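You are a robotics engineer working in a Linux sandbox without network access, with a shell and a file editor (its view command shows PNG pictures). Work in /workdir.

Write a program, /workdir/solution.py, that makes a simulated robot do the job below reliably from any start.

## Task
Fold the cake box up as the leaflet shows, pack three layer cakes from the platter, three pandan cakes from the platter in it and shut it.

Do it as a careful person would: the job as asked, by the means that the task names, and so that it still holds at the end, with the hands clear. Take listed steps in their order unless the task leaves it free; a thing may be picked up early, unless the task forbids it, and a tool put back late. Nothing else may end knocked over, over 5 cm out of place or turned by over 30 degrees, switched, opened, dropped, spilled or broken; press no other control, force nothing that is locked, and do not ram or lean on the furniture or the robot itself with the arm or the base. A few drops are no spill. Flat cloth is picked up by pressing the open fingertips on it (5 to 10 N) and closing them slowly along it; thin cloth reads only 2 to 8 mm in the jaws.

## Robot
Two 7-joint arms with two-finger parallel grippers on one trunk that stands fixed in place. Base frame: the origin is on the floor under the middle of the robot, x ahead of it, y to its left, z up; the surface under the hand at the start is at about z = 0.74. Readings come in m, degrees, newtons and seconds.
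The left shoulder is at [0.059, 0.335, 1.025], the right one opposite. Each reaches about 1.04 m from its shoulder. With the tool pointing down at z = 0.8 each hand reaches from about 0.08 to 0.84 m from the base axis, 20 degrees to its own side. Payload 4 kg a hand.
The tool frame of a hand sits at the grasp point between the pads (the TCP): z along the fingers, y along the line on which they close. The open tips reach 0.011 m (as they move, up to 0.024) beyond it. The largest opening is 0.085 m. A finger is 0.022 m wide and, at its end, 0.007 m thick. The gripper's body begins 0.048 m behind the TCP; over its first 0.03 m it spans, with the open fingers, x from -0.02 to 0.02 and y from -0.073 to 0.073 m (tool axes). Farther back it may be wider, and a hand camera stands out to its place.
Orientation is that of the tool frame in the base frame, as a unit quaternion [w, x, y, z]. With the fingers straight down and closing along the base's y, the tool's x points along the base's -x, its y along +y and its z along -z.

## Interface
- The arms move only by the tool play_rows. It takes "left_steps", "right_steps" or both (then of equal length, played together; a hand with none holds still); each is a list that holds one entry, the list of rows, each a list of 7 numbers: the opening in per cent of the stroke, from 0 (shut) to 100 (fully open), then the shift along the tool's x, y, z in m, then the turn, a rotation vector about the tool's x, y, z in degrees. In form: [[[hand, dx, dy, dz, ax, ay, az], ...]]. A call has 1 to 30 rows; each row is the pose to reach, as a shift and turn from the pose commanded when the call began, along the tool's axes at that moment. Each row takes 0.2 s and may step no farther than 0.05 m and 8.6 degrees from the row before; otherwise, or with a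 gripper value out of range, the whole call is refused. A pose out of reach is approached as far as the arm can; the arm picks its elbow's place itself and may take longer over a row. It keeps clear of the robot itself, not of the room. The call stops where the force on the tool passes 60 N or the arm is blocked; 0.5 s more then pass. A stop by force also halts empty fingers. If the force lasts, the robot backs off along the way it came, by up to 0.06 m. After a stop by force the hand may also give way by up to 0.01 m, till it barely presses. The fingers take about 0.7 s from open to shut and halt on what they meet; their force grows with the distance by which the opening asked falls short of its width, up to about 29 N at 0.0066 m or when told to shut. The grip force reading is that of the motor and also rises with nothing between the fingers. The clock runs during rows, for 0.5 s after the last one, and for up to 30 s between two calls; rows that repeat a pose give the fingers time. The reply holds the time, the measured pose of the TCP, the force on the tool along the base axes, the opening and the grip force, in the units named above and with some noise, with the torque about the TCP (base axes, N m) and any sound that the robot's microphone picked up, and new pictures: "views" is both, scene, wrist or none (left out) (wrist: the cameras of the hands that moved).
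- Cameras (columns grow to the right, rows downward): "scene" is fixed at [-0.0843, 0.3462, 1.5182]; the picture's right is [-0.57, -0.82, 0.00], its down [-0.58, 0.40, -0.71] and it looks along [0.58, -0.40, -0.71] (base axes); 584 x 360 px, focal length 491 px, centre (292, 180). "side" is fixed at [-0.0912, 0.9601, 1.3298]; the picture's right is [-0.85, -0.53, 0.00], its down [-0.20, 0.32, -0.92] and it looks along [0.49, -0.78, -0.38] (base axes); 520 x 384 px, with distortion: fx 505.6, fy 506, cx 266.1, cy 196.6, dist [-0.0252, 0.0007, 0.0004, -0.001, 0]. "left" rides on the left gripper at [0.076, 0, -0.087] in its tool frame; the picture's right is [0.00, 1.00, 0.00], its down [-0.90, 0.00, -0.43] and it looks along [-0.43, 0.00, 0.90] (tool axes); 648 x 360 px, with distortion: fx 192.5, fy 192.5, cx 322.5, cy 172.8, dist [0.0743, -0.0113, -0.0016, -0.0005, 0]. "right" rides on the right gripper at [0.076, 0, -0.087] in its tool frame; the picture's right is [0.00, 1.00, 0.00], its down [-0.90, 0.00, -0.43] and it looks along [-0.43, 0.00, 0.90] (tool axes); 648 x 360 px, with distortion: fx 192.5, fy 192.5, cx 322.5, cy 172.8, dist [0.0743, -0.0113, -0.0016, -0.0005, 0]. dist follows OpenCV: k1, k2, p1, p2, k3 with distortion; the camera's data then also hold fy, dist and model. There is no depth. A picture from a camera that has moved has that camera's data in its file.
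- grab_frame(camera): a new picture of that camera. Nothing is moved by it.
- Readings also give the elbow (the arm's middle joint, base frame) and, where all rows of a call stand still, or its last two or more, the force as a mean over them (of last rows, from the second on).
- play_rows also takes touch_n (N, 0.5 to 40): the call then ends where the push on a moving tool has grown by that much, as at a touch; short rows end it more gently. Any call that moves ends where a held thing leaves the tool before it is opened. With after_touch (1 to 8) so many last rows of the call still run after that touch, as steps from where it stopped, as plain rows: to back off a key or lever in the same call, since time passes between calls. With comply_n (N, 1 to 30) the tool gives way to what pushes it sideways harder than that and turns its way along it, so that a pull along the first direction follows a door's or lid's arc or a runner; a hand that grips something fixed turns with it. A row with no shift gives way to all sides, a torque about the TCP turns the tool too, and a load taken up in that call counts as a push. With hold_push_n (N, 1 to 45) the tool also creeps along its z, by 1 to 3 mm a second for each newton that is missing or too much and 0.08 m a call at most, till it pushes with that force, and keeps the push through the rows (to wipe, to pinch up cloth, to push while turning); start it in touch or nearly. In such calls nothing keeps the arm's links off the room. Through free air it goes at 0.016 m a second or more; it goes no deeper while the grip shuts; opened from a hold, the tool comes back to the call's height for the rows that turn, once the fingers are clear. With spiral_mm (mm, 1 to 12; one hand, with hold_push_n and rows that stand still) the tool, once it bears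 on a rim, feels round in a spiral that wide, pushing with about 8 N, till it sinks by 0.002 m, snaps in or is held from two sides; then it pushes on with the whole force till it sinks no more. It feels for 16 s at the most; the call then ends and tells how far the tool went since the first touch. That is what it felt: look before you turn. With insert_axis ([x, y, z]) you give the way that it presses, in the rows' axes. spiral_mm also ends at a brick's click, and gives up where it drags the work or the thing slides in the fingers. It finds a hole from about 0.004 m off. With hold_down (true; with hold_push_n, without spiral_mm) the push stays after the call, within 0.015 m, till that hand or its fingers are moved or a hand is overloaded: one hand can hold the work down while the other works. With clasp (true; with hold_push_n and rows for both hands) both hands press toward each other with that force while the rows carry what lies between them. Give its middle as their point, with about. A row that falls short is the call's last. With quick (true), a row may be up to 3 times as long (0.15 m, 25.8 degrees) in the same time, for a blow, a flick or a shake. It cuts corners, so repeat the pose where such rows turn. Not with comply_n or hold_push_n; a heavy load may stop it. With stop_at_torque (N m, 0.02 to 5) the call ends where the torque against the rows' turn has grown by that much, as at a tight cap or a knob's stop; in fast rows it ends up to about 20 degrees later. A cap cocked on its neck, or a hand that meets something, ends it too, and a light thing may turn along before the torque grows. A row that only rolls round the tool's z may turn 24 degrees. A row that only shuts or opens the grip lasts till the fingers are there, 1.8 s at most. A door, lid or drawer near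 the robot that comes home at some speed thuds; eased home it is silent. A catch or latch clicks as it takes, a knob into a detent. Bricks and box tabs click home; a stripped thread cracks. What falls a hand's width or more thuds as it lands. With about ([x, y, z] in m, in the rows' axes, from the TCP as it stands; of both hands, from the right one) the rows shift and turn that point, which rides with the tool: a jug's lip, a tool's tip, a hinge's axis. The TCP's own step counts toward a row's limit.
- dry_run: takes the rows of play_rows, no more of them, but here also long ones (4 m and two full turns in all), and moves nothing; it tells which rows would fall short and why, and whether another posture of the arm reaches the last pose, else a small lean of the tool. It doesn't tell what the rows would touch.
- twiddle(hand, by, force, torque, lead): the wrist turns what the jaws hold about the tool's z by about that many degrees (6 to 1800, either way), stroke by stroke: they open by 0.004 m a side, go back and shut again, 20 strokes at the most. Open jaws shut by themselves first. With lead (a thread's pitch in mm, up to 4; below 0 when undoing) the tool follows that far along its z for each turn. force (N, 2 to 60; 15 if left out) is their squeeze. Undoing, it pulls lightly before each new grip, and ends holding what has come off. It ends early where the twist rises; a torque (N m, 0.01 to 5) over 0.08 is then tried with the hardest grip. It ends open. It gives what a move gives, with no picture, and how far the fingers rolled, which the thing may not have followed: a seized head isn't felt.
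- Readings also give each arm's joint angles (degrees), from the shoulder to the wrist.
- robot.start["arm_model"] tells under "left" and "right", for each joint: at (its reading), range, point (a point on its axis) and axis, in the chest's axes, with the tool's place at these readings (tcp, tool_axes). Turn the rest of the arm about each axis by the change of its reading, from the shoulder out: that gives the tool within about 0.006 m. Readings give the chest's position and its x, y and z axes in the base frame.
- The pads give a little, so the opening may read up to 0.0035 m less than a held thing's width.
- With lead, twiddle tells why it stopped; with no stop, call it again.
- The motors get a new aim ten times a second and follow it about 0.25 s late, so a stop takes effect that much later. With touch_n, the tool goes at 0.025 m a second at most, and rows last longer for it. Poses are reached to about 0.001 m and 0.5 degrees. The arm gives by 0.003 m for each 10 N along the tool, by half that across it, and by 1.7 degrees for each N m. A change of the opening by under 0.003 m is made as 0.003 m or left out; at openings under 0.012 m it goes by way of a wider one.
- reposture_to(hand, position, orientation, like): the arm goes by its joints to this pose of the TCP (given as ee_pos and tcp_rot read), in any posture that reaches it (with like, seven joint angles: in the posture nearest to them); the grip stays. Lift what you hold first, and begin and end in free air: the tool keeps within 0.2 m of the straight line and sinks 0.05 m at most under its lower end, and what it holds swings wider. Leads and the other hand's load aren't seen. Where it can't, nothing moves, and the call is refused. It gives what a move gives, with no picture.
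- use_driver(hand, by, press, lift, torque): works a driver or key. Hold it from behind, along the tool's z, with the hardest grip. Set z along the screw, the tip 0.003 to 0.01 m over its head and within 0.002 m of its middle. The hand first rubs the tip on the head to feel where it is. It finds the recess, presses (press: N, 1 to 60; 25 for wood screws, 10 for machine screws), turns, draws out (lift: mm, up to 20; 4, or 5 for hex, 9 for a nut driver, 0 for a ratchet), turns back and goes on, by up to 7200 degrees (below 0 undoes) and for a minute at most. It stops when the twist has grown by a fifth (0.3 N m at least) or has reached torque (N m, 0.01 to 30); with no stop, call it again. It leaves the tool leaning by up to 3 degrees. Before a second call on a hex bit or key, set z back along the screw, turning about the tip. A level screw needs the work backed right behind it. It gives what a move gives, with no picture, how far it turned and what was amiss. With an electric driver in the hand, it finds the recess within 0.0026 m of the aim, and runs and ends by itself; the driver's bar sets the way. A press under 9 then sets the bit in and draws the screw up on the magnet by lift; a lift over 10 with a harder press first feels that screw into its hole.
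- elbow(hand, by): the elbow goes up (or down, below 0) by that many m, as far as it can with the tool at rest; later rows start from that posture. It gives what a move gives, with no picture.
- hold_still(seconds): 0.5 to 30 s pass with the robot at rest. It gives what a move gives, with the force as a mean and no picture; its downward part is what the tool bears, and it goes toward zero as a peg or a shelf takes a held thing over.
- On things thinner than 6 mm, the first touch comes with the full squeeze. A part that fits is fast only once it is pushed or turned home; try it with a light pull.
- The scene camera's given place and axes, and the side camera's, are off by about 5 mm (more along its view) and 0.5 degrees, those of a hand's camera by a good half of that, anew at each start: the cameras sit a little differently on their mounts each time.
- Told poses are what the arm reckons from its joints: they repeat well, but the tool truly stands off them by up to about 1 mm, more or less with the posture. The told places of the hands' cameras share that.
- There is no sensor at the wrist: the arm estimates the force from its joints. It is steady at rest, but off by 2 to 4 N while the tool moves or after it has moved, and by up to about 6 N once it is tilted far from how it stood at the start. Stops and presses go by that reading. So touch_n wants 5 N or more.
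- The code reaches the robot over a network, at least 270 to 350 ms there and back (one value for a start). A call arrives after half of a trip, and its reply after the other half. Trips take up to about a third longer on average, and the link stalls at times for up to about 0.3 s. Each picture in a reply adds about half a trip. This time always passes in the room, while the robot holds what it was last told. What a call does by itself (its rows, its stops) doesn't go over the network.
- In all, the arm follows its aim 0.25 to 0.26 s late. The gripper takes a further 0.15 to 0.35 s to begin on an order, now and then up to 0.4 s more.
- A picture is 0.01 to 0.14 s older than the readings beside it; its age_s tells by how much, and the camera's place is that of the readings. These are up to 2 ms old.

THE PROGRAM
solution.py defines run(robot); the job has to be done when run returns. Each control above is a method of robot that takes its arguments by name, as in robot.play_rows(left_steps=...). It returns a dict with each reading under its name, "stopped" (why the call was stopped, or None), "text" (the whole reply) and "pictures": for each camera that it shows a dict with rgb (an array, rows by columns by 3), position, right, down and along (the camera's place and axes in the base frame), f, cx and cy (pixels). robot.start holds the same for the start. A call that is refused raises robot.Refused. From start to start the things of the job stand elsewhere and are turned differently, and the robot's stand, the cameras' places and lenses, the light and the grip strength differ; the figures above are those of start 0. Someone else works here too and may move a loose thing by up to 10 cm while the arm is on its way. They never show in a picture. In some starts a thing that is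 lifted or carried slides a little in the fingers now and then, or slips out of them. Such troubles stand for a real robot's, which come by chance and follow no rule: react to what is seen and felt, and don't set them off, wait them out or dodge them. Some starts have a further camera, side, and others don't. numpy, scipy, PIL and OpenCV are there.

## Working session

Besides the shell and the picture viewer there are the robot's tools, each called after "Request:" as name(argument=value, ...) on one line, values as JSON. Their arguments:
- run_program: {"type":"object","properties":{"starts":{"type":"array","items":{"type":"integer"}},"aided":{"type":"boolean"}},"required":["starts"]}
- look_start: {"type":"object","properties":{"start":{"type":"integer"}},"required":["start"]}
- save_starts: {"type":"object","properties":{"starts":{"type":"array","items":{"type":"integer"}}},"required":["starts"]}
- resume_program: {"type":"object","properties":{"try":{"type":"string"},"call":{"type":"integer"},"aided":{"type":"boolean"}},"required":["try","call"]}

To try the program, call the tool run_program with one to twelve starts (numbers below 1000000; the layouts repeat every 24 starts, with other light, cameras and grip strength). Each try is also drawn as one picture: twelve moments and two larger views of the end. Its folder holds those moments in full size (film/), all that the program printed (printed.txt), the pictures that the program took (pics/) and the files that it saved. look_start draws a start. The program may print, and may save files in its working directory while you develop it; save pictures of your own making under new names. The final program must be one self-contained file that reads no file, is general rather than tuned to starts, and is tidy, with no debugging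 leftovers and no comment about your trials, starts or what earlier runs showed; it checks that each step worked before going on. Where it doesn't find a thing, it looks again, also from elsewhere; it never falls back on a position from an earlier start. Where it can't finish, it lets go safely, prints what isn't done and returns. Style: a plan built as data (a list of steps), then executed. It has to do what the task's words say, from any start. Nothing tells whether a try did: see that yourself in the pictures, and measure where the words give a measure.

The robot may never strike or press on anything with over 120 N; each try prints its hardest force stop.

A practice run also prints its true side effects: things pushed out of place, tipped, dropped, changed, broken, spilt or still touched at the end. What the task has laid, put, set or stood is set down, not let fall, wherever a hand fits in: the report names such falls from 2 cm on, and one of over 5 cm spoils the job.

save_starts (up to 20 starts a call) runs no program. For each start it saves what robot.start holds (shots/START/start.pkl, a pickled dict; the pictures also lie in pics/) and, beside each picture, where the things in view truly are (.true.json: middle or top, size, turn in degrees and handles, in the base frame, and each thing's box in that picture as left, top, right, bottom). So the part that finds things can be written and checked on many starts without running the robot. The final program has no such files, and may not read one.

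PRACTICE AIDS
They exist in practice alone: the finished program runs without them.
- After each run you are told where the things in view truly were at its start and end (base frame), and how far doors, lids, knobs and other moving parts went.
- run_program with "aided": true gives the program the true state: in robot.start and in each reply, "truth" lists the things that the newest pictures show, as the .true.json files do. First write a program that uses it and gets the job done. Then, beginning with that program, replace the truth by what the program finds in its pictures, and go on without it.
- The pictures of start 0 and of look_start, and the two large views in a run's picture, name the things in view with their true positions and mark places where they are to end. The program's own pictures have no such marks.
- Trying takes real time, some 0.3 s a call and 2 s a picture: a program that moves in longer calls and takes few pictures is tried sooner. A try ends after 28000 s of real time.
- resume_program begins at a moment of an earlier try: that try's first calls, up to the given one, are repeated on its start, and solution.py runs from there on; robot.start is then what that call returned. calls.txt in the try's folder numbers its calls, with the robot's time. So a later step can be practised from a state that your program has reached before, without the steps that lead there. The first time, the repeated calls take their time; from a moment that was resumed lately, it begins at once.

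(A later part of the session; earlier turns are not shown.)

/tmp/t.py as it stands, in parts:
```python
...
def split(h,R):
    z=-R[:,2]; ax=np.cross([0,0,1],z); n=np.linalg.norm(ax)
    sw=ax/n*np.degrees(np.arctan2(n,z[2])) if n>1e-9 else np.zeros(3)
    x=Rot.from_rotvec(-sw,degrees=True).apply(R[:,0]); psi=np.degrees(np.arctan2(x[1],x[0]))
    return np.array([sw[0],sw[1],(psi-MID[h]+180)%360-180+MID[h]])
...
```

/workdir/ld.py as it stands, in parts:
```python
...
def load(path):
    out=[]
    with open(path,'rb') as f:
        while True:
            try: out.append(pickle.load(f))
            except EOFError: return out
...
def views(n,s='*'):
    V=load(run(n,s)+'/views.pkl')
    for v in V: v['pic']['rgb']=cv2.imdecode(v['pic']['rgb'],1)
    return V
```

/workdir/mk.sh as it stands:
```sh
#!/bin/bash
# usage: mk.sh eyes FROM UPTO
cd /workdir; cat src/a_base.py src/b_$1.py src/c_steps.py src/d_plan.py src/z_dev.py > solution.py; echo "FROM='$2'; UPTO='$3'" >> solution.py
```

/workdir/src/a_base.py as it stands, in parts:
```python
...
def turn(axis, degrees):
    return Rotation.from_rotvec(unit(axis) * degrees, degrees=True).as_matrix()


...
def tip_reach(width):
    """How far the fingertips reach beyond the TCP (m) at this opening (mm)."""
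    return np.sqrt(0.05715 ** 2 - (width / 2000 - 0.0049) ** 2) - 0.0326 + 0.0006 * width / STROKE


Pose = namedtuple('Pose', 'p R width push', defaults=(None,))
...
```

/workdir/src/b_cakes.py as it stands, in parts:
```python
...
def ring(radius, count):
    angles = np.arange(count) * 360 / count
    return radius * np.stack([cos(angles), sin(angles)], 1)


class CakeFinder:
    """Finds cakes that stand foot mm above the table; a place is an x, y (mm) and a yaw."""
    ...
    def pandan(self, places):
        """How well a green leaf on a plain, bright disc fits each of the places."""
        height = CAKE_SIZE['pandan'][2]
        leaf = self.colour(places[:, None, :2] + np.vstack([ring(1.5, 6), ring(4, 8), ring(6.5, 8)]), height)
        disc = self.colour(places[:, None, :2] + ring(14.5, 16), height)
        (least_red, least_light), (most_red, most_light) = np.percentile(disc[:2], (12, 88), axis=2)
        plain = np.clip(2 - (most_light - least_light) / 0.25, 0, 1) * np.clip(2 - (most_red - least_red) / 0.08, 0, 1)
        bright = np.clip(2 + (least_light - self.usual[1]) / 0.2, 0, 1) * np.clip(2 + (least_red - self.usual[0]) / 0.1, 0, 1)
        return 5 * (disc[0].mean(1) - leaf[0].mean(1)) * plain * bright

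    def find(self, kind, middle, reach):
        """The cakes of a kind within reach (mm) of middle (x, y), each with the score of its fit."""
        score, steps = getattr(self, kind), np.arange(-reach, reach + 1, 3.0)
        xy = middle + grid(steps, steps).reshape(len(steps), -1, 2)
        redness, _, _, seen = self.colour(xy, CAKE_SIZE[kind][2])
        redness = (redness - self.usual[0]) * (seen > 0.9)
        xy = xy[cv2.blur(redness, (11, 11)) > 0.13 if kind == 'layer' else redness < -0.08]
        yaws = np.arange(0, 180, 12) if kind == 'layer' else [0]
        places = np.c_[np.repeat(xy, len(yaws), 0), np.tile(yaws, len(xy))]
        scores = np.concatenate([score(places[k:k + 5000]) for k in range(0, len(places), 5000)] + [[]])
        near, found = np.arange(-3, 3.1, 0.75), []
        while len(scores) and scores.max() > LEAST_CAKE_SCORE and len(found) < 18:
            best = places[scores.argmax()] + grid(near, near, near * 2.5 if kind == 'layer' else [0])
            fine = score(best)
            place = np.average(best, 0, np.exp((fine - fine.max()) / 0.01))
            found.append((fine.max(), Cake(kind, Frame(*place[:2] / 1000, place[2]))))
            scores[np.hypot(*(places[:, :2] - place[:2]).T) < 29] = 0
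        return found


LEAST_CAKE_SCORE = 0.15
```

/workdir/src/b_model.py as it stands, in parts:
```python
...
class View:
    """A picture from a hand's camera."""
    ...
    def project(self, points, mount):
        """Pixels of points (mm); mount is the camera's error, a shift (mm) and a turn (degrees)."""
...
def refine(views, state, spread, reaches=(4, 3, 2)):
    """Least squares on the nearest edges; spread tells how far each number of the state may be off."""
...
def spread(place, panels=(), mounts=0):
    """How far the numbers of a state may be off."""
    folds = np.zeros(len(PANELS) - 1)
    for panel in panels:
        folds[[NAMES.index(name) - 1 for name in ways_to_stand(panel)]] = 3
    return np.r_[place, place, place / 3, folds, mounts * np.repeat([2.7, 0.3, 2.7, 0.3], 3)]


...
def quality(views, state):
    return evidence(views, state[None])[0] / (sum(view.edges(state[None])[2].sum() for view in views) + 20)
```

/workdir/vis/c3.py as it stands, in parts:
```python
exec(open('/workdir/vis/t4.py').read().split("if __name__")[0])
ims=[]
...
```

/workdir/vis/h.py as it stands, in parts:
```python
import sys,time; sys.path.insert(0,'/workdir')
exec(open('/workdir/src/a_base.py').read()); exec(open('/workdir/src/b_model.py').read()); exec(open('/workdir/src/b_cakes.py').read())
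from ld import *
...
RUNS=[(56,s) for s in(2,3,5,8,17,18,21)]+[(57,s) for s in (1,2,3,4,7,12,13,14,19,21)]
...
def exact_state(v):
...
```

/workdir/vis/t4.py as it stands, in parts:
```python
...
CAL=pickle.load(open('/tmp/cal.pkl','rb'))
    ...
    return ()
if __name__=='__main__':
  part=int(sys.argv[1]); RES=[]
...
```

View /tmp/m.png

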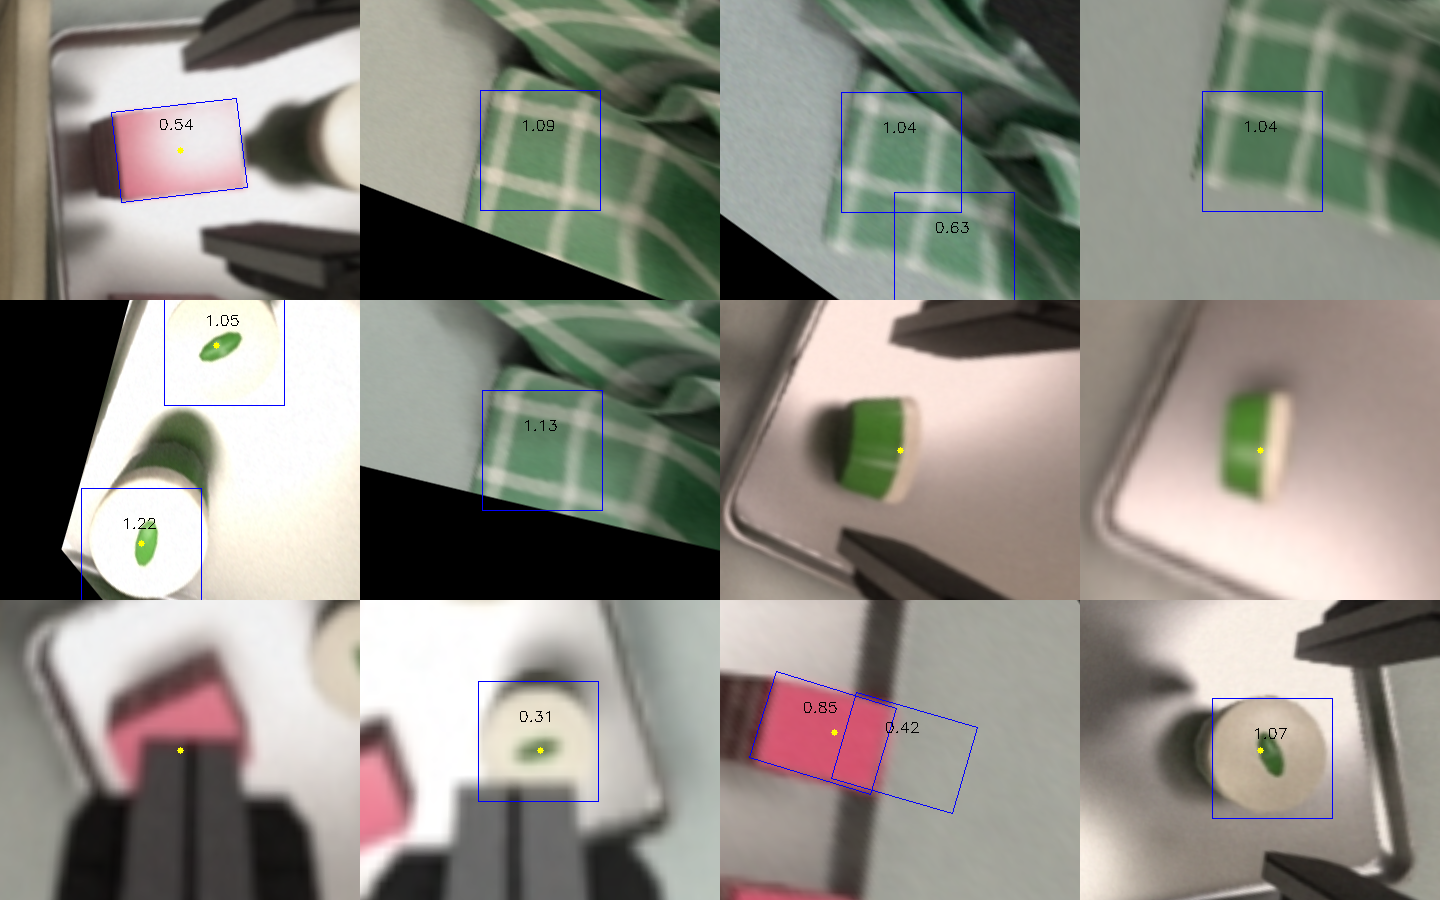

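```bash
cd /workdir; python3 - <<'E'
s=open('src/b_cakes.py').read()
s=s.replace("ring(14.5, 16), height)","np.vstack([ring(12.5, 12), ring(16, 14)]), height)")
s=s.replace("cv2.blur(redness, (11, 11)) > 0.13","cv2.blur(np.minimum(redness, 0.3), (13, 13)) > 0.07")
s=s.replace("            scores[np.hypot(*(places[:, :2] - place[:2]).T) < 29] = 0\n","""            apart = (places[:, :2] - place[:2]) @ turn((0, 0, 1), place[2])[:2, :2]
            scores[(np.abs(apart) < (36, 29)).all(1)] = 0
""").replace("LEAST_CAKE_SCORE = 0.15","LEAST_CAKE_SCORE = 0.25")
open('src/b_cakes.py','w').write(s)
E
cat > vis/t7.py <<'E'
exec(open('/workdir/vis/t4.py').read().split("if __name__")[0])
np.set_printoptions(precision=2)
R={}
for r,s in RUNS:
    if (r,s)==(56,21): continue
    V=views(r,s); W=[View(v['cam'],v['pic']) for v in V[:8]]; S0=CAL[r,s].copy(); S0[17:]=0; row=[]
    for use in ([0,1,2,3,4,5],[0,1,2,3,4,5,6,7]):
        S=refine([W[k] for k in use],S0,spread(20,(),1),(6,5,4,3,2,2)); E=[]
        for v in V:
            if v['who']!='cakes': continue
            F=CakeFinder(View('left',v['pic']),S[17:23]); kind=v['step'].split()[1]; c=v['aim']['left'][0][:2]*1000
            T=[np.array(t['centre'][:2])*1000 for t in v['truth'] if t['name']==kind+' cake' and np.hypot(*(np.array(t['centre'][:2])*1000-c))<10]; f=F.find(kind,c,12)
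            if T and f: E.append((f[0][1].at.origin[:2]*1000-T[0])@v['aim']['left'][1][:2,:2])
        row+=[np.mean(E,0),np.std(E,0)]
    # fingertip in the picture
    g=np.log(W[4].rgb.mean(2)); col=310+np.argmin(g[205:225,310:336].mean(0)); prof=g[180:215,col-6:col+7].mean(1); rw=180.5+np.argmax(np.abs(np.diff(prof)))
    p=Pose(*V[4]['aim']['left']); tip=(p.p+p.R@[.011,0,tip_reach(0)])*1000
    print(r,s,*row,'tip seen',col,rw,'cal',W[4].project(np.float32([tip]),S[17:23])[0],'nominal',W[4].project(np.float32([tip]),S[17:23]*0)[0]); R[r,s]=row
print(np.sqrt((np.array(list(R.values()))**2).mean(0)).tolist(),np.array(list(R.values())).mean(0).tolist())
E
python3 vis/t7.py
```

```text
56 2 [-0.39 -1.08] [0.49 0.79] [-0.08 -3.07] [0.48 0.8 ] tip seen 312 206.5 cal [325.   195.24] nominal [321.09 189.68]
56 3 [ 1.75 -0.53] [1.14 1.47] [ 1.69 -0.67] [1.3 1.5] tip seen 315 201.5 cal [328.59 187.51] nominal [325.64 188.43]
56 5 [-0.49 -2.13] [0.61 0.44] [-0.51 -1.73] [0.63 0.45] tip seen 330 203.5 cal [319.29 191.49] nominal [322.76 190.33]
56 8 [-2.7  -1.38] [0.89 0.58] [-2.59 -2.14] [0.88 0.57] tip seen 310 207.5 cal [327.1  194.66] nominal [322.   192.32]
56 17 [-1.01 -1.22] [0.36 0.44] [-0.74 -1.75] [0.38 0.45] tip seen 313 203.5 cal [326.99 190.48] nominal [321.83 190.44]
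56 18 [0.97 0.19] [1.49 1.36] [ 0.61 -0.33] [1.51 1.38] tip seen 333 197.5 cal [316.71 185.69] nominal [319.81 187.56]
57 1 [ 0.81 -1.2 ] [0.38 1.21] [ 0.92 -0.35] [0.38 1.24] tip seen 312 200.5 cal [325.5  189.24] nominal [324.38 190.2 ]
57 2 [-0.23 -1.06] [0.66 0.81] [-0.26 -2.96] [0.64 0.81] tip seen 312 206.5 cal [323.14 193.53] nominal [319.48 188.07]
57 3 [ 1.56 -0.44] [1.27 1.61] [ 1.88 -0.46] [1.44 1.64] tip seen 315 201.5 cal [326.59 187.88] nominal [323.8  188.74]
57 4 [-3.   -1.79] [0.57 0.46] [-2.77 -2.19] [0.55 0.44] tip seen 333 199.5 cal [323.8  189.73] nominal [321.42 192.52]
57 7 [ 1.72 -1.15] [0.81 0.73] [ 0.69 -0.76] [0.83 0.73] tip seen 310 198.5 cal [325.35 186.59] nominal [324.39 190.23]
57 12 [ 1.17 -0.72] [0.52 0.43] [ 1.19 -0.43] [0.53 0.43] tip seen 333 198.5 cal [323.78 189.45] nominal [324.89 190.8 ]
57 13 [ 1.91 -2.08] [0.33 0.48] [ 2.3  -1.95] [0.4  0.49] tip seen 329 197.5 cal [319.23 186.73] nominal [323.86 188.29]
57 14 [-0.99 -0.21] [0.54 0.4 ] [-0.8  -0.53] [0.54 0.36] tip seen 334 204.5 cal [321.37 195.82] nominal [320.08 194.21]
57 19 [1.35 0.01] [1.02 0.34] [ 1.59 -1.33] [1.02 0.33] tip seen 314 199.5 cal [324.7  188.22] nominal [322.15 187.54]
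57 21 [-2.14 -0.14] [0.54 0.36] [-1.51 -1.37] [0.56 0.35] tip seen 310 204.5 cal [326.59 193.72] nominal [323.58 191.99]
[[1.5857015312668037, 1.1620646788445677], [0.8000916264344908, 0.8530962668018812], [1.4902806735395207, 1.638554938219613], [0.8380461740189215, 0.8640945635497127]] [[0.018959283001839494, -0.9326409012517135], [0.7270755023301241, 0.7442240853059615], [0.10189894092801342, -1.3758284608648128], [0.7552357105601692, 0.7489378577510027]]
```

```bash
cd /workdir; cat > vis/t8.py <<'E'
exec(open('/workdir/vis/t4.py').read().split("if __name__")[0])
import glob
RES=[x for f in glob.glob('/tmp/res*.pkl') for x in load(f)[0]]
np.set_printoptions(precision=1)
r,s=int(sys.argv[1]),int(sys.argv[2]); V=views(r,s); S=CAL[r,s]; R=[x for x in RES if x[:2]==(r,s)]
for i,v in enumerate(V):
    if i>57 and 'pack' not in v['step'] or (i>9 and v['who']=='grab'): continue
    T=exact_state(V[1]) if i<4 else [x for x in R if x[2]<=i][-1][5].copy(); T[17:]=S[17:]; w=View(v['cam'],v['pic'])
    F=refine([w],T,spread(10),(5,4,3,2)); p=Pose(*v['aim'][v['cam']])
    if v['cam']==sys.argv[3]: print(i,v['who'],v['step'][:22],(F-T)[:3],'q%.2f'%quality([w],F),'camyaw %.0f'%np.degrees(np.arctan2(p.R[1,0],p.R[0,0])),'z',p.R[:2,2]*57,'eye',w.eye)
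print(S[17:])
E
python3 vis/t8.py 57 4 left; python3 vis/t8.py 57 4 right | head -12
```

```text
0 grab  [ 0.1 -0.1 -0.1] q0.32 camyaw -180 z [0. 0.] eye [ 372.5  171.7 1149.9]
2 grab  [ 2.3  3.7 -0. ] q0.31 camyaw -111 z [0. 0.] eye [ 506.2 -142.4 1085. ]
4 grab  [-0.2 -1.6 -0.2] q0.34 camyaw 159 z [0. 0.] eye [ 457.5  -50.8 1084.6]
6 glance lay the blank ready [ 0.2 -1.4 -0.2] q0.34 camyaw 159 z [ -4.2 -11.1] eye [480.1 -86.7 912.7]
8 grab lay the blank ready [ 0.  -0.3 -0.2] q0.33 camyaw -180 z [0. 0.] eye [ 332.8   -8.2 1085.6]
10 glance lay the blank ready [ 0.6  0.1 -0.1] q0.34 camyaw 177 z [ -0.6 -11.8] eye [374.4 -32.9 912.8]
14 glance raise the right side [-0.6 -0.7 -0.1] q0.41 camyaw 179 z [0. 0.] eye [ 200.  -135.7  914.1]
18 glance fold the right side [-0.9 -0.9  0.1] q0.36 camyaw 179 z [0. 0.] eye [ 206.  -136.1  914.6]
23 glance raise the left side [1.2 3.4 0.2] q0.29 camyaw -91 z [ -0.5 -26.8] eye [ 435.  -165.3  942. ]
27 glance fold the left side [-0.4  2.5  0.3] q0.32 camyaw -91 z [ -0.5 -26.8] eye [ 388.5 -163.2  943. ]
31 glance fold the right back ea [0.  1.8 0.3] q0.29 camyaw -91 z [ -0.4 -24.1] eye [ 432.2 -161.5  941.6]
35 glance fold the left back ear [ 1.4  3.1 -0.4] q0.29 camyaw -90 z [  0.  -24.1] eye [ 430.4 -162.   943.1]
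38 glance fold the right front e [-0.1  3.4  0.1] q0.28 camyaw -88 z [ -6.7 -14.7] eye [ 301.  -128.3  933.7]
42 glance fold the left front ea [ 2.4  3.5 -0.1] q0.30 camyaw -93 z [  6.5 -14.8] eye [ 557.9 -130.1  932.9]
46 glance raise the inner wall [ 0.7  4.6 -0.1] q0.23 camyaw -91 z [0. 0.] eye [431.2 -38.3 914.1]
50 glance roll the wall top [-0.   0.9 -0. ] q0.33 camyaw -179 z [  5.5 -15.7] eye [300.1  67.1 894.7]
54 glance raise the front wall [ 0.8  4.1 -0. ] q0.36 camyaw -90 z [0. 0.] eye [428.2 -85.6 913.6]
96 cakes pack layer cake 1 [0.9 3.3 0.2] q0.07 camyaw -63 z [0. 0.] eye [435.6  77.8 892.2]
97 glance pack layer cake 1 [ 1.6 -1.6 -0.4] q0.24 camyaw 179 z [0. 0.] eye [410.1  -3.  924.4]
100 cakes pack layer cake 2 [-1.  -0.1 -0.5] q-0.14 camyaw -70 z [0. 0.] eye [491.8 105.1 893. ]
101 cakes pack layer cake 2 [ 0.5 -2.8 -1.3] q-0.02 camyaw -72 z [0. 0.] eye [459.1  98.1 893.3]
102 glance pack layer cake 2 [ 1.2 -1.6 -0.2] q0.29 camyaw 179 z [0. 0.] eye [358.3  -3.2 923.7]
105 cakes pack layer cake 3 [0. 0. 0.] q-0.15 camyaw -61 z [0. 0.] eye [564.6 138.2 892.8]
106 glance pack layer cake 3 [ 1.1 -1.2 -0.1] q0.29 camyaw 179 z [0. 0.] eye [305.2  -1.2 923.6]
109 cakes pack pandan cake 1 [ 0.1  3.8 -0.1] q0.04 camyaw -100 z [0. 0.] eye [357.8 135.  891.9]
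110 glance pack pandan cake 1 [ 2.   3.1 -0.6] q0.30 camyaw -91 z [0. 0.] eye [ 462.  -122.7  923.7]
113 cakes pack pandan cake 2 [0. 0. 0.] q0.00 camyaw -90 z [0. 0.] eye [434.7 163.1 891.8]
114 glance pack pandan cake 2 [0.4 2.8 0.1] q0.31 camyaw -91 z [0. 0.] eye [ 401.1 -122.3  922.8]
117 cakes pack pandan cake 3 [0. 0. 0.] q0.00 camyaw -95 z [0. 0.] eye [492.6 191.7 891.6]
118 glance pack pandan cake 3 [ 0.5  2.  -0.5] q0.25 camyaw -91 z [0. 0.] eye [433.9 -39.8 922.8]
[-1.2  2.   0.4 -0.   0.   0.2 -1.7 -0.   2.3 -0.1 -0.2  0. ]
1 grab  [-0.5 -1.7  0. ] q0.29 camyaw 180 z [0. 0.] eye [ 373.9 -200.3 1150.7]
3 grab  [-0.6 -2.5 -0.1] q0.32 camyaw 69 z [0. 0.] eye [ 462.7 -351.9 1086.4]
5 grab  [-0.2 -2.  -0.2] q0.30 camyaw -21 z [0. 0.] eye [ 535.8 -445.4 1086.7]
7 glance lay the blank ready [ 0.2 -1.8 -0.3] q0.33 camyaw -21 z [ 4.2 11.1] eye [ 512.7 -434.9  915.1]
9 grab lay the blank ready [-0.4 -1.2 -0.2] q0.29 camyaw 0 z [0. 0.] eye [ 536.7 -346.3 1086.4]
11 glance lay the blank ready [-0.4 -0.9 -0.3] q0.32 camyaw -3 z [ 0.6 11.8] eye [ 511.9 -355.8  913.9]
15 glance raise the right side [-0.3 -1.4 -0.2] q0.29 camyaw -91 z [ 0.5 26.8] eye [ 434.6 -253.   872.9]
19 glance fold the right side [-1.1 -1.2 -0.5] q0.28 camyaw -91 z [ 0.5 26.8] eye [ 478.6 -252.6  872.4]
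22 glance raise the left side [ 0.8 -0.3 -0.2] q0.38 camyaw -1 z [0. 0.] eye [ 677.5 -146.6  913.5]
26 glance fold the left side [ 1.6 -0.8 -0.3] q0.34 camyaw -1 z [0. 0.] eye [ 667.3 -145.   914.1]
30 glance fold the right back ea [-2.5 -0.7  0.2] q0.31 camyaw 87 z [-6.5 14.8] eye [ 303.2 -191.9  932.8]
34 glance fold the left back ear [-0.4 -1.5  0.1] q0.25 camyaw 92 z [ 6.7 14.7] eye [ 559.3 -195.7  934.1]
```

```bash
cd /workdir/src; ls -la; cat mk.sh; cat a_base.py
```

```text
total 96
drwxr-xr-x  2 agent agent  4096 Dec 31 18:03 .
drwxr-xr-x 11 agent agent  4096 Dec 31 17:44 ..
-rw-r--r--  1 agent agent 13439 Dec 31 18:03 a_base.py
-rw-r--r--  1 agent agent  4586 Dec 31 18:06 b_cakes.py
-rw-r--r--  1 agent agent 14416 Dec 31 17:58 b_model.py
-rw-r--r--  1 agent agent  2234 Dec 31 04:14 b_truth.py
-rw-r--r--  1 agent agent 21238 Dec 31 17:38 c_steps.py
-rw-r--r--  1 agent agent  8280 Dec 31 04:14 d_plan.py
-rw-r--r--  1 agent agent  6068 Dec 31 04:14 z_dev.py
"""Fold the cake box, pack three layer cakes and three pandan cakes into it and shut it.

Poses on the box are given in its own frame, in mm: the origin lies on the table under the middle of
the floor, x points to the right side wall, y to the lid and z up.
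"""
import re
from collections import namedtuple
from contextlib import suppress
from functools import partial

import cv2
import numpy as np
from scipy.spatial.transform import Rotation

HANDS = ('left', 'right')
TABLE = 0.74
STROKE = 85.0


class Trouble(Exception):
    """A step could not be carried through."""


# ---------------------------------------------------------------- geometry

def cos(degrees):
    return np.cos(np.radians(degrees))


def sin(degrees):
    return np.sin(np.radians(degrees))


def wrap(degrees, period=360):
    return (degrees + period / 2) % period - period / 2


def unit(v):
    v = np.asarray(v, float)
    return v / np.linalg.norm(v)


def turn(axis, degrees):
    return Rotation.from_rotvec(unit(axis) * degrees, degrees=True).as_matrix()


def tool_axes(lean, cam):
    """Tool pointing down, its body leaning by (x, y) degrees and its camera on the side cam."""
    z = -unit([*np.tan(np.radians(lean)), 1])
    x = np.array([*cam, 0.0])
    x = unit(x - z * (x @ z))
    return np.stack([x, np.cross(z, x), z], 1)


def tip_reach(width):
    """How far the fingertips reach beyond the TCP (m) at this opening (mm)."""
    return np.sqrt(0.05715 ** 2 - (width / 2000 - 0.0049) ** 2) - 0.0326 + 0.0006 * width / STROKE


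Pose = namedtuple('Pose', 'p R width push', defaults=(None,))
Cake = namedtuple('Cake', 'kind at')


class Frame:
    """A place and heading on the table."""

    def __init__(self, x, y, yaw):
        self.x, self.y, self.yaw = x, y, yaw
        self.origin = np.array([x, y, TABLE])
        self.R = turn((0, 0, 1), yaw)

    def point(self, mm):
        return self.origin + np.asarray(mm, float) @ self.R.T / 1000

    def local(self, point):
        return (np.asarray(point) - self.origin) @ self.R * 1000

    def off(self, other):
        """Distance (mm) and turn (degrees) to another frame."""
        return np.linalg.norm(self.origin - other.origin) * 1000, abs(wrap(self.yaw - other.yaw))

    def pose(self, point, lean=(0, 0), cam=(1, 0), width=0, spot=(0, 0), push=None):
        """Pose that puts the spot (tool x, y) of the fingertips on point and pushes there (N)."""
        R = self.R @ tool_axes(lean, cam)
        p = self.point(point) - R @ [spot[0] / 1000, spot[1] / 1000, tip_reach(width)]
        return Pose(p, R, width, None if push is None else self.R @ np.asarray(push, float))

    def poke(self, point, toward, lean, cam, push=None):
        """Pose that puts the corner of the shut fingers that is foremost along toward on point."""
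        corners = np.array([(a * u, b * v, w) for u, v, w in ((11, 7, 0), (8, 13.5, -5.5))
                            for a in (1, -1) for b in (1, -1)]) @ tool_axes(lean, cam).T
        reach = corners @ np.asarray(toward, float)
        corner = corners[reach > reach.max() - 0.3].mean(0)
        return self.pose(np.asarray(point) - corner, lean, cam, push=push)


def raised(pose, mm):
    return Pose(pose.p + [0, 0, mm / 1000], pose.R, pose.width)


# ---------------------------------------------------------------- arms

JOINT_STIFFNESS = np.array([940.0] * 4 + [350.0] * 3)
GREATEST_OFFSET, GREATEST_HOLD_OFFSET = 0.028, 0.034
TWIST_MIDDLE = {'left': -90, 'right': 60}
EASY_POSTURE = {'left': [0, 22, -28, 84, 10, 78, 150], 'right': [-8, 22, -35, 84, 12, 80, 148]}
SHOULDER = {'left': np.array([0.059, 0.335, 1.025]), 'right': np.array([0.059, -0.335, 1.025])}


def stretch(hand, pose):
    """Distance from the shoulder to the wrist; the arm spans 0.26 to 0.72 m."""
    return np.linalg.norm(pose.p - 0.31 * pose.R[:, 2] - SHOULDER[hand])


def within_reach(hand, pose):
    """The pose, drawn toward the shoulder if the arm would be at full stretch."""
    inward = unit((SHOULDER[hand] - pose.p) * (1, 1, 0))
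    while stretch(hand, pose) > 0.69:
        pose = pose._replace(p=pose.p + 0.005 * inward)
    return pose


def swing_twist(hand, R):
    """An orientation as its lean and its turn about the vertical, within the wrist's range."""
    axis = np.cross([0, 0, 1], -R[:, 2])
    size = np.linalg.norm(axis)
    swing = axis / max(size, 1e-9) * np.degrees(np.arctan2(size, -R[2, 2]))
    x = Rotation.from_rotvec(-swing, degrees=True).apply(R[:, 0])
    twist = np.degrees(np.arctan2(x[1], x[0]))
    return np.array([swing[0], swing[1], TWIST_MIDDLE[hand] + wrap(twist - TWIST_MIDDLE[hand])])


def from_swing_twist(a):
    swing = Rotation.from_rotvec([a[0], a[1], 0], degrees=True).as_matrix()
    return swing @ turn((0, 0, 1), a[2]) @ np.diag([1.0, -1, -1])


def hand_balls(pose):
    """Balls (centres, radii) that cover a gripper, its camera and the wrist."""
    half, tip = pose.width / 2, tip_reach(pose.width) * 1000
    balls = [(0, 0, -85, 38), (0, 0, -125, 42), (0, 0, -170, 47), (0, 0, -220, 47), (0, 0, -270, 50),
             (0, 0, -310, 60), (-46, 0, -88, 24), (78, 0, -95, 27)]
    for s in (1, -1):
        balls += [(0, s * (half + 5), tip - 9, 11), (0, s * (half + 5), tip - 27, 11),
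                  (0, s * (half + 18), tip - 48, 17), (0, s * (50 + half / 5), -62, 17)]
    balls = np.array(balls) / 1000
    return pose.p + balls[:, :3] @ pose.R.T, balls[:, 3]


def hand_gap(left, right):
    (a, ra), (b, rb) = hand_balls(left), hand_balls(right)
    return (np.linalg.norm(a[:, None] - b[None], axis=2) - ra[:, None] - rb[None]).min()


class Arms:
    """Moves the hands through poses in the base frame."""

    def __init__(self, robot):
        self.robot = robot
        self.reply = robot.start
        self.model = robot.start['arm_model']
        self.aim = {h: self.measured(h) for h in HANDS}
        self.clicks = 0

    def measured(self, hand):
        w, x, y, z = self.reply[hand + '_tcp_rot']
        return Pose(np.array(self.reply[hand + '_ee_pos'], float), Rotation.from_quat([x, y, z, w]).as_matrix(),
                    min(self.reply[hand + '_width'] * 1000, STROKE))

    def tip(self, hand):
        pose = self.measured(hand)
        return pose.p + pose.R[:, 2] * tip_reach(pose.width)

    def force(self, hand):
        return np.array(self.reply[hand + '_wrist_force'], float)

    def give(self, hand, force, R):
        """Shift and turn by which the arm yields when its fingertips exert this force."""
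        model = self.model[hand]
        change = np.radians(np.array(self.reply[hand + '_joint angles']) - model['at'])
        Q, t, points, axes = np.eye(3), np.zeros(3), [], []
        for axis, point, angle in zip(np.array(model['axis']), np.array(model['point']), change):
            points.append(Q @ point + t)
            axes.append(Q @ axis)
            step = Rotation.from_rotvec(axis * angle).as_matrix()
            t, Q = t + Q @ (point - step @ point), Q @ step
        J = np.vstack([np.cross(axes, Q @ model['tcp'] + t - np.array(points)).T, np.array(axes).T])
        yielded = J @ (J.T @ np.r_[force, np.cross(R[:, 2] * 0.02, force)] / JOINT_STIFFNESS)
        yielded[:3] += R[:, 2] * (R[:, 2] @ force) * 0.0003
        return yielded

    def command(self, hand, pose):
        """The pose to ask for, so that the arm stands at pose while it exerts pose.push."""
        if pose.push is None:
            return pose
        d = self.give(hand, pose.push, pose.R)
        d *= min(1, GREATEST_OFFSET / max(np.linalg.norm(d[:3]), 1e-9))
        return Pose(pose.p + d[:3], Rotation.from_rotvec(d[3:]).as_matrix() @ pose.R, pose.width)

    def path(self, ways, step, spin):
        """Both hands' poses row by row, along their lists of waypoints."""
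        at, rows = dict(self.aim), []
        for k in range(max(map(len, ways.values()))):
            to = {h: way[min(k, len(way) - 1)] for h, way in ways.items()}
            ends = {h: (swing_twist(h, at[h].R), swing_twist(h, to[h].R)) for h in to}
            count = max(max(np.linalg.norm(to[h].p - at[h].p) * 1000 / step,
                            (np.linalg.norm((b - a)[:2]) + abs(b - a)[2]) / spin) for h, (a, b) in ends.items())
            count = max(1, int(np.ceil(count - 1e-6)))
            for s in np.arange(1, count + 1) / count:
                rows.append({**at, **{h: Pose(at[h].p + (to[h].p - at[h].p) * s, from_swing_twist(a + (b - a) * s),
                                              to[h].width) for h, (a, b) in ends.items()}})
            at.update(to)
        return rows

    def rows(self, hand, poses):
        aim = self.aim[hand]
        return [[[float(v) for v in (pose.width / STROKE * 100, *(aim.R.T @ (pose.p - aim.p)),
                                     *Rotation.from_matrix(aim.R.T @ pose.R).as_rotvec(degrees=True))]
                 for pose in poses]]

    def go(self, step=45, spin=8, feel=False, **ways):
        """Move one hand or both through waypoints, by at most step (mm) and spin (degrees) a row.

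        With feel, the move is one that should meet nothing, and it ends at a touch.
        """
        ways = {h: [self.command(h, w) for w in (way if isinstance(way, list) else [way])] for h, way in ways.items()}
        rows = self.path(ways, step, spin)
        if min(hand_gap(**row) for row in rows) < min(0, hand_gap(**self.aim)) - 0.010:
            raise Trouble('the hands would touch')
        while rows:
            count = 1
            while count < min(30, len(rows)) and all(np.trace(self.aim[h].R.T @ rows[count][h].R) > -0.7 for h in ways):
                count += 1
            steps = {h + '_steps': self.rows(h, [row[h] for row in rows[:count]]) for h in ways}
            self.reply = self.robot.play_rows(**steps, **({'touch_n': 12} if feel else {}))
            self.clicks += str(self.reply.get('heard')).count('click')
            self.aim.update(rows[count - 1])
            why = self.reply['stopped']
            if why:
                self.settle(*HANDS)
                if 'left the tool' not in why:
                    raise Trouble(why)
                row = re.search(r'row (\d+)', why)
                rest = rows[(int(row.group(1)) if row else count) - 1:]
                rows, count = self.path({h: [r[h] for r in rest] for h in HANDS}, step, spin), 0
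                ways = dict.fromkeys(HANDS)
            rows = rows[count:]
        for h in ways:
            short = re.search(h + r' hand out of reach.*short by ([\d.]+) m', self.reply['text'])
            if short and float(short.group(1)) > 0.012 or \
                    np.linalg.norm(self.measured(h).p - self.aim[h].p) > GREATEST_OFFSET + 0.008:
                self.settle(h)
                raise Trouble(f'the {h} hand fell short')

    def travel(self, **goals):
        """Go through free air, one hand after the other where they would come close otherwise."""
        routes = [{h: [goal] for h, goal in goals.items()}]
        routes += [{h: [goal if h == first else self.aim[h], goal] for h, goal in goals.items()} for first in goals]
        gaps = [min(min(hand_gap(**row) for row in self.path(route, 45, 8)), 0.02) for route in routes]
        self.go(**routes[int(np.argmax(gaps))])

    def bear(self, hand, force, rise=0, keep=False):
        """Push with force under the robot's own force control, rising by so many mm meanwhile."""
        aim = self.aim[hand]
        shift = self.give(hand, force, aim.R)[:3]
        share = min(1, GREATEST_HOLD_OFFSET / np.linalg.norm(shift))
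        force, shift = force * share, shift * share
        poses = [aim] * 7 + [raised(aim, mm) for mm in np.arange(2, rise + 1, 2)]
        self.reply = self.robot.play_rows(**{hand + '_steps': self.rows(hand, poses)}, hold_down=keep,
                                          hold_push_n=float(force @ unit(shift)),
                                          insert_axis=[float(v) for v in aim.R.T @ unit(shift)])
        self.aim[hand] = aim._replace(p=self.measured(hand).p + shift)
        if self.reply['stopped']:
            self.settle(hand)
            raise Trouble(self.reply['stopped'])

    def settle(self, *hands):
        """Take the poses in which unloaded hands stand as their aims."""
        for hand in hands:
            self.aim[hand] = self.measured(hand)._replace(width=self.aim[hand].width)

    def astray(self, hand):
        aim, pose = self.aim[hand], self.measured(hand)
        return np.linalg.norm(pose.p - aim.p) > 0.0025 or np.trace(aim.R.T @ pose.R) < 1 + 2 * cos(0.9)

    def grip(self, hand):
        return self.reply[hand + '_gripper_force']

    def unwind(self, hand, pose):
        """Go to a pose in free air, in the posture from which the arm reaches all of the work."""
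        x, y, z, w = Rotation.from_matrix(pose.R).as_quat()
        try:
            self.reply = self.robot.reposture_to(hand=hand, position=[float(v) for v in pose.p],
                                                 orientation=[float(v) for v in (w, x, y, z)], like=EASY_POSTURE[hand])
        except self.robot.Refused as refusal:
            raise Trouble(str(refusal))
        self.aim[hand] = self.measured(hand)

    def tidy_elbows(self):
        """Raise an elbow that has swung out toward the room."""
        for hand in HANDS:
            if abs(self.reply[hand + '_elbow'][1]) > 0.5 and self.reply[hand + '_elbow'][2] < 1.36:
                self.reply = self.robot.elbow(hand=hand, by=0.3)cat: mk.sh: No such file or directory
```

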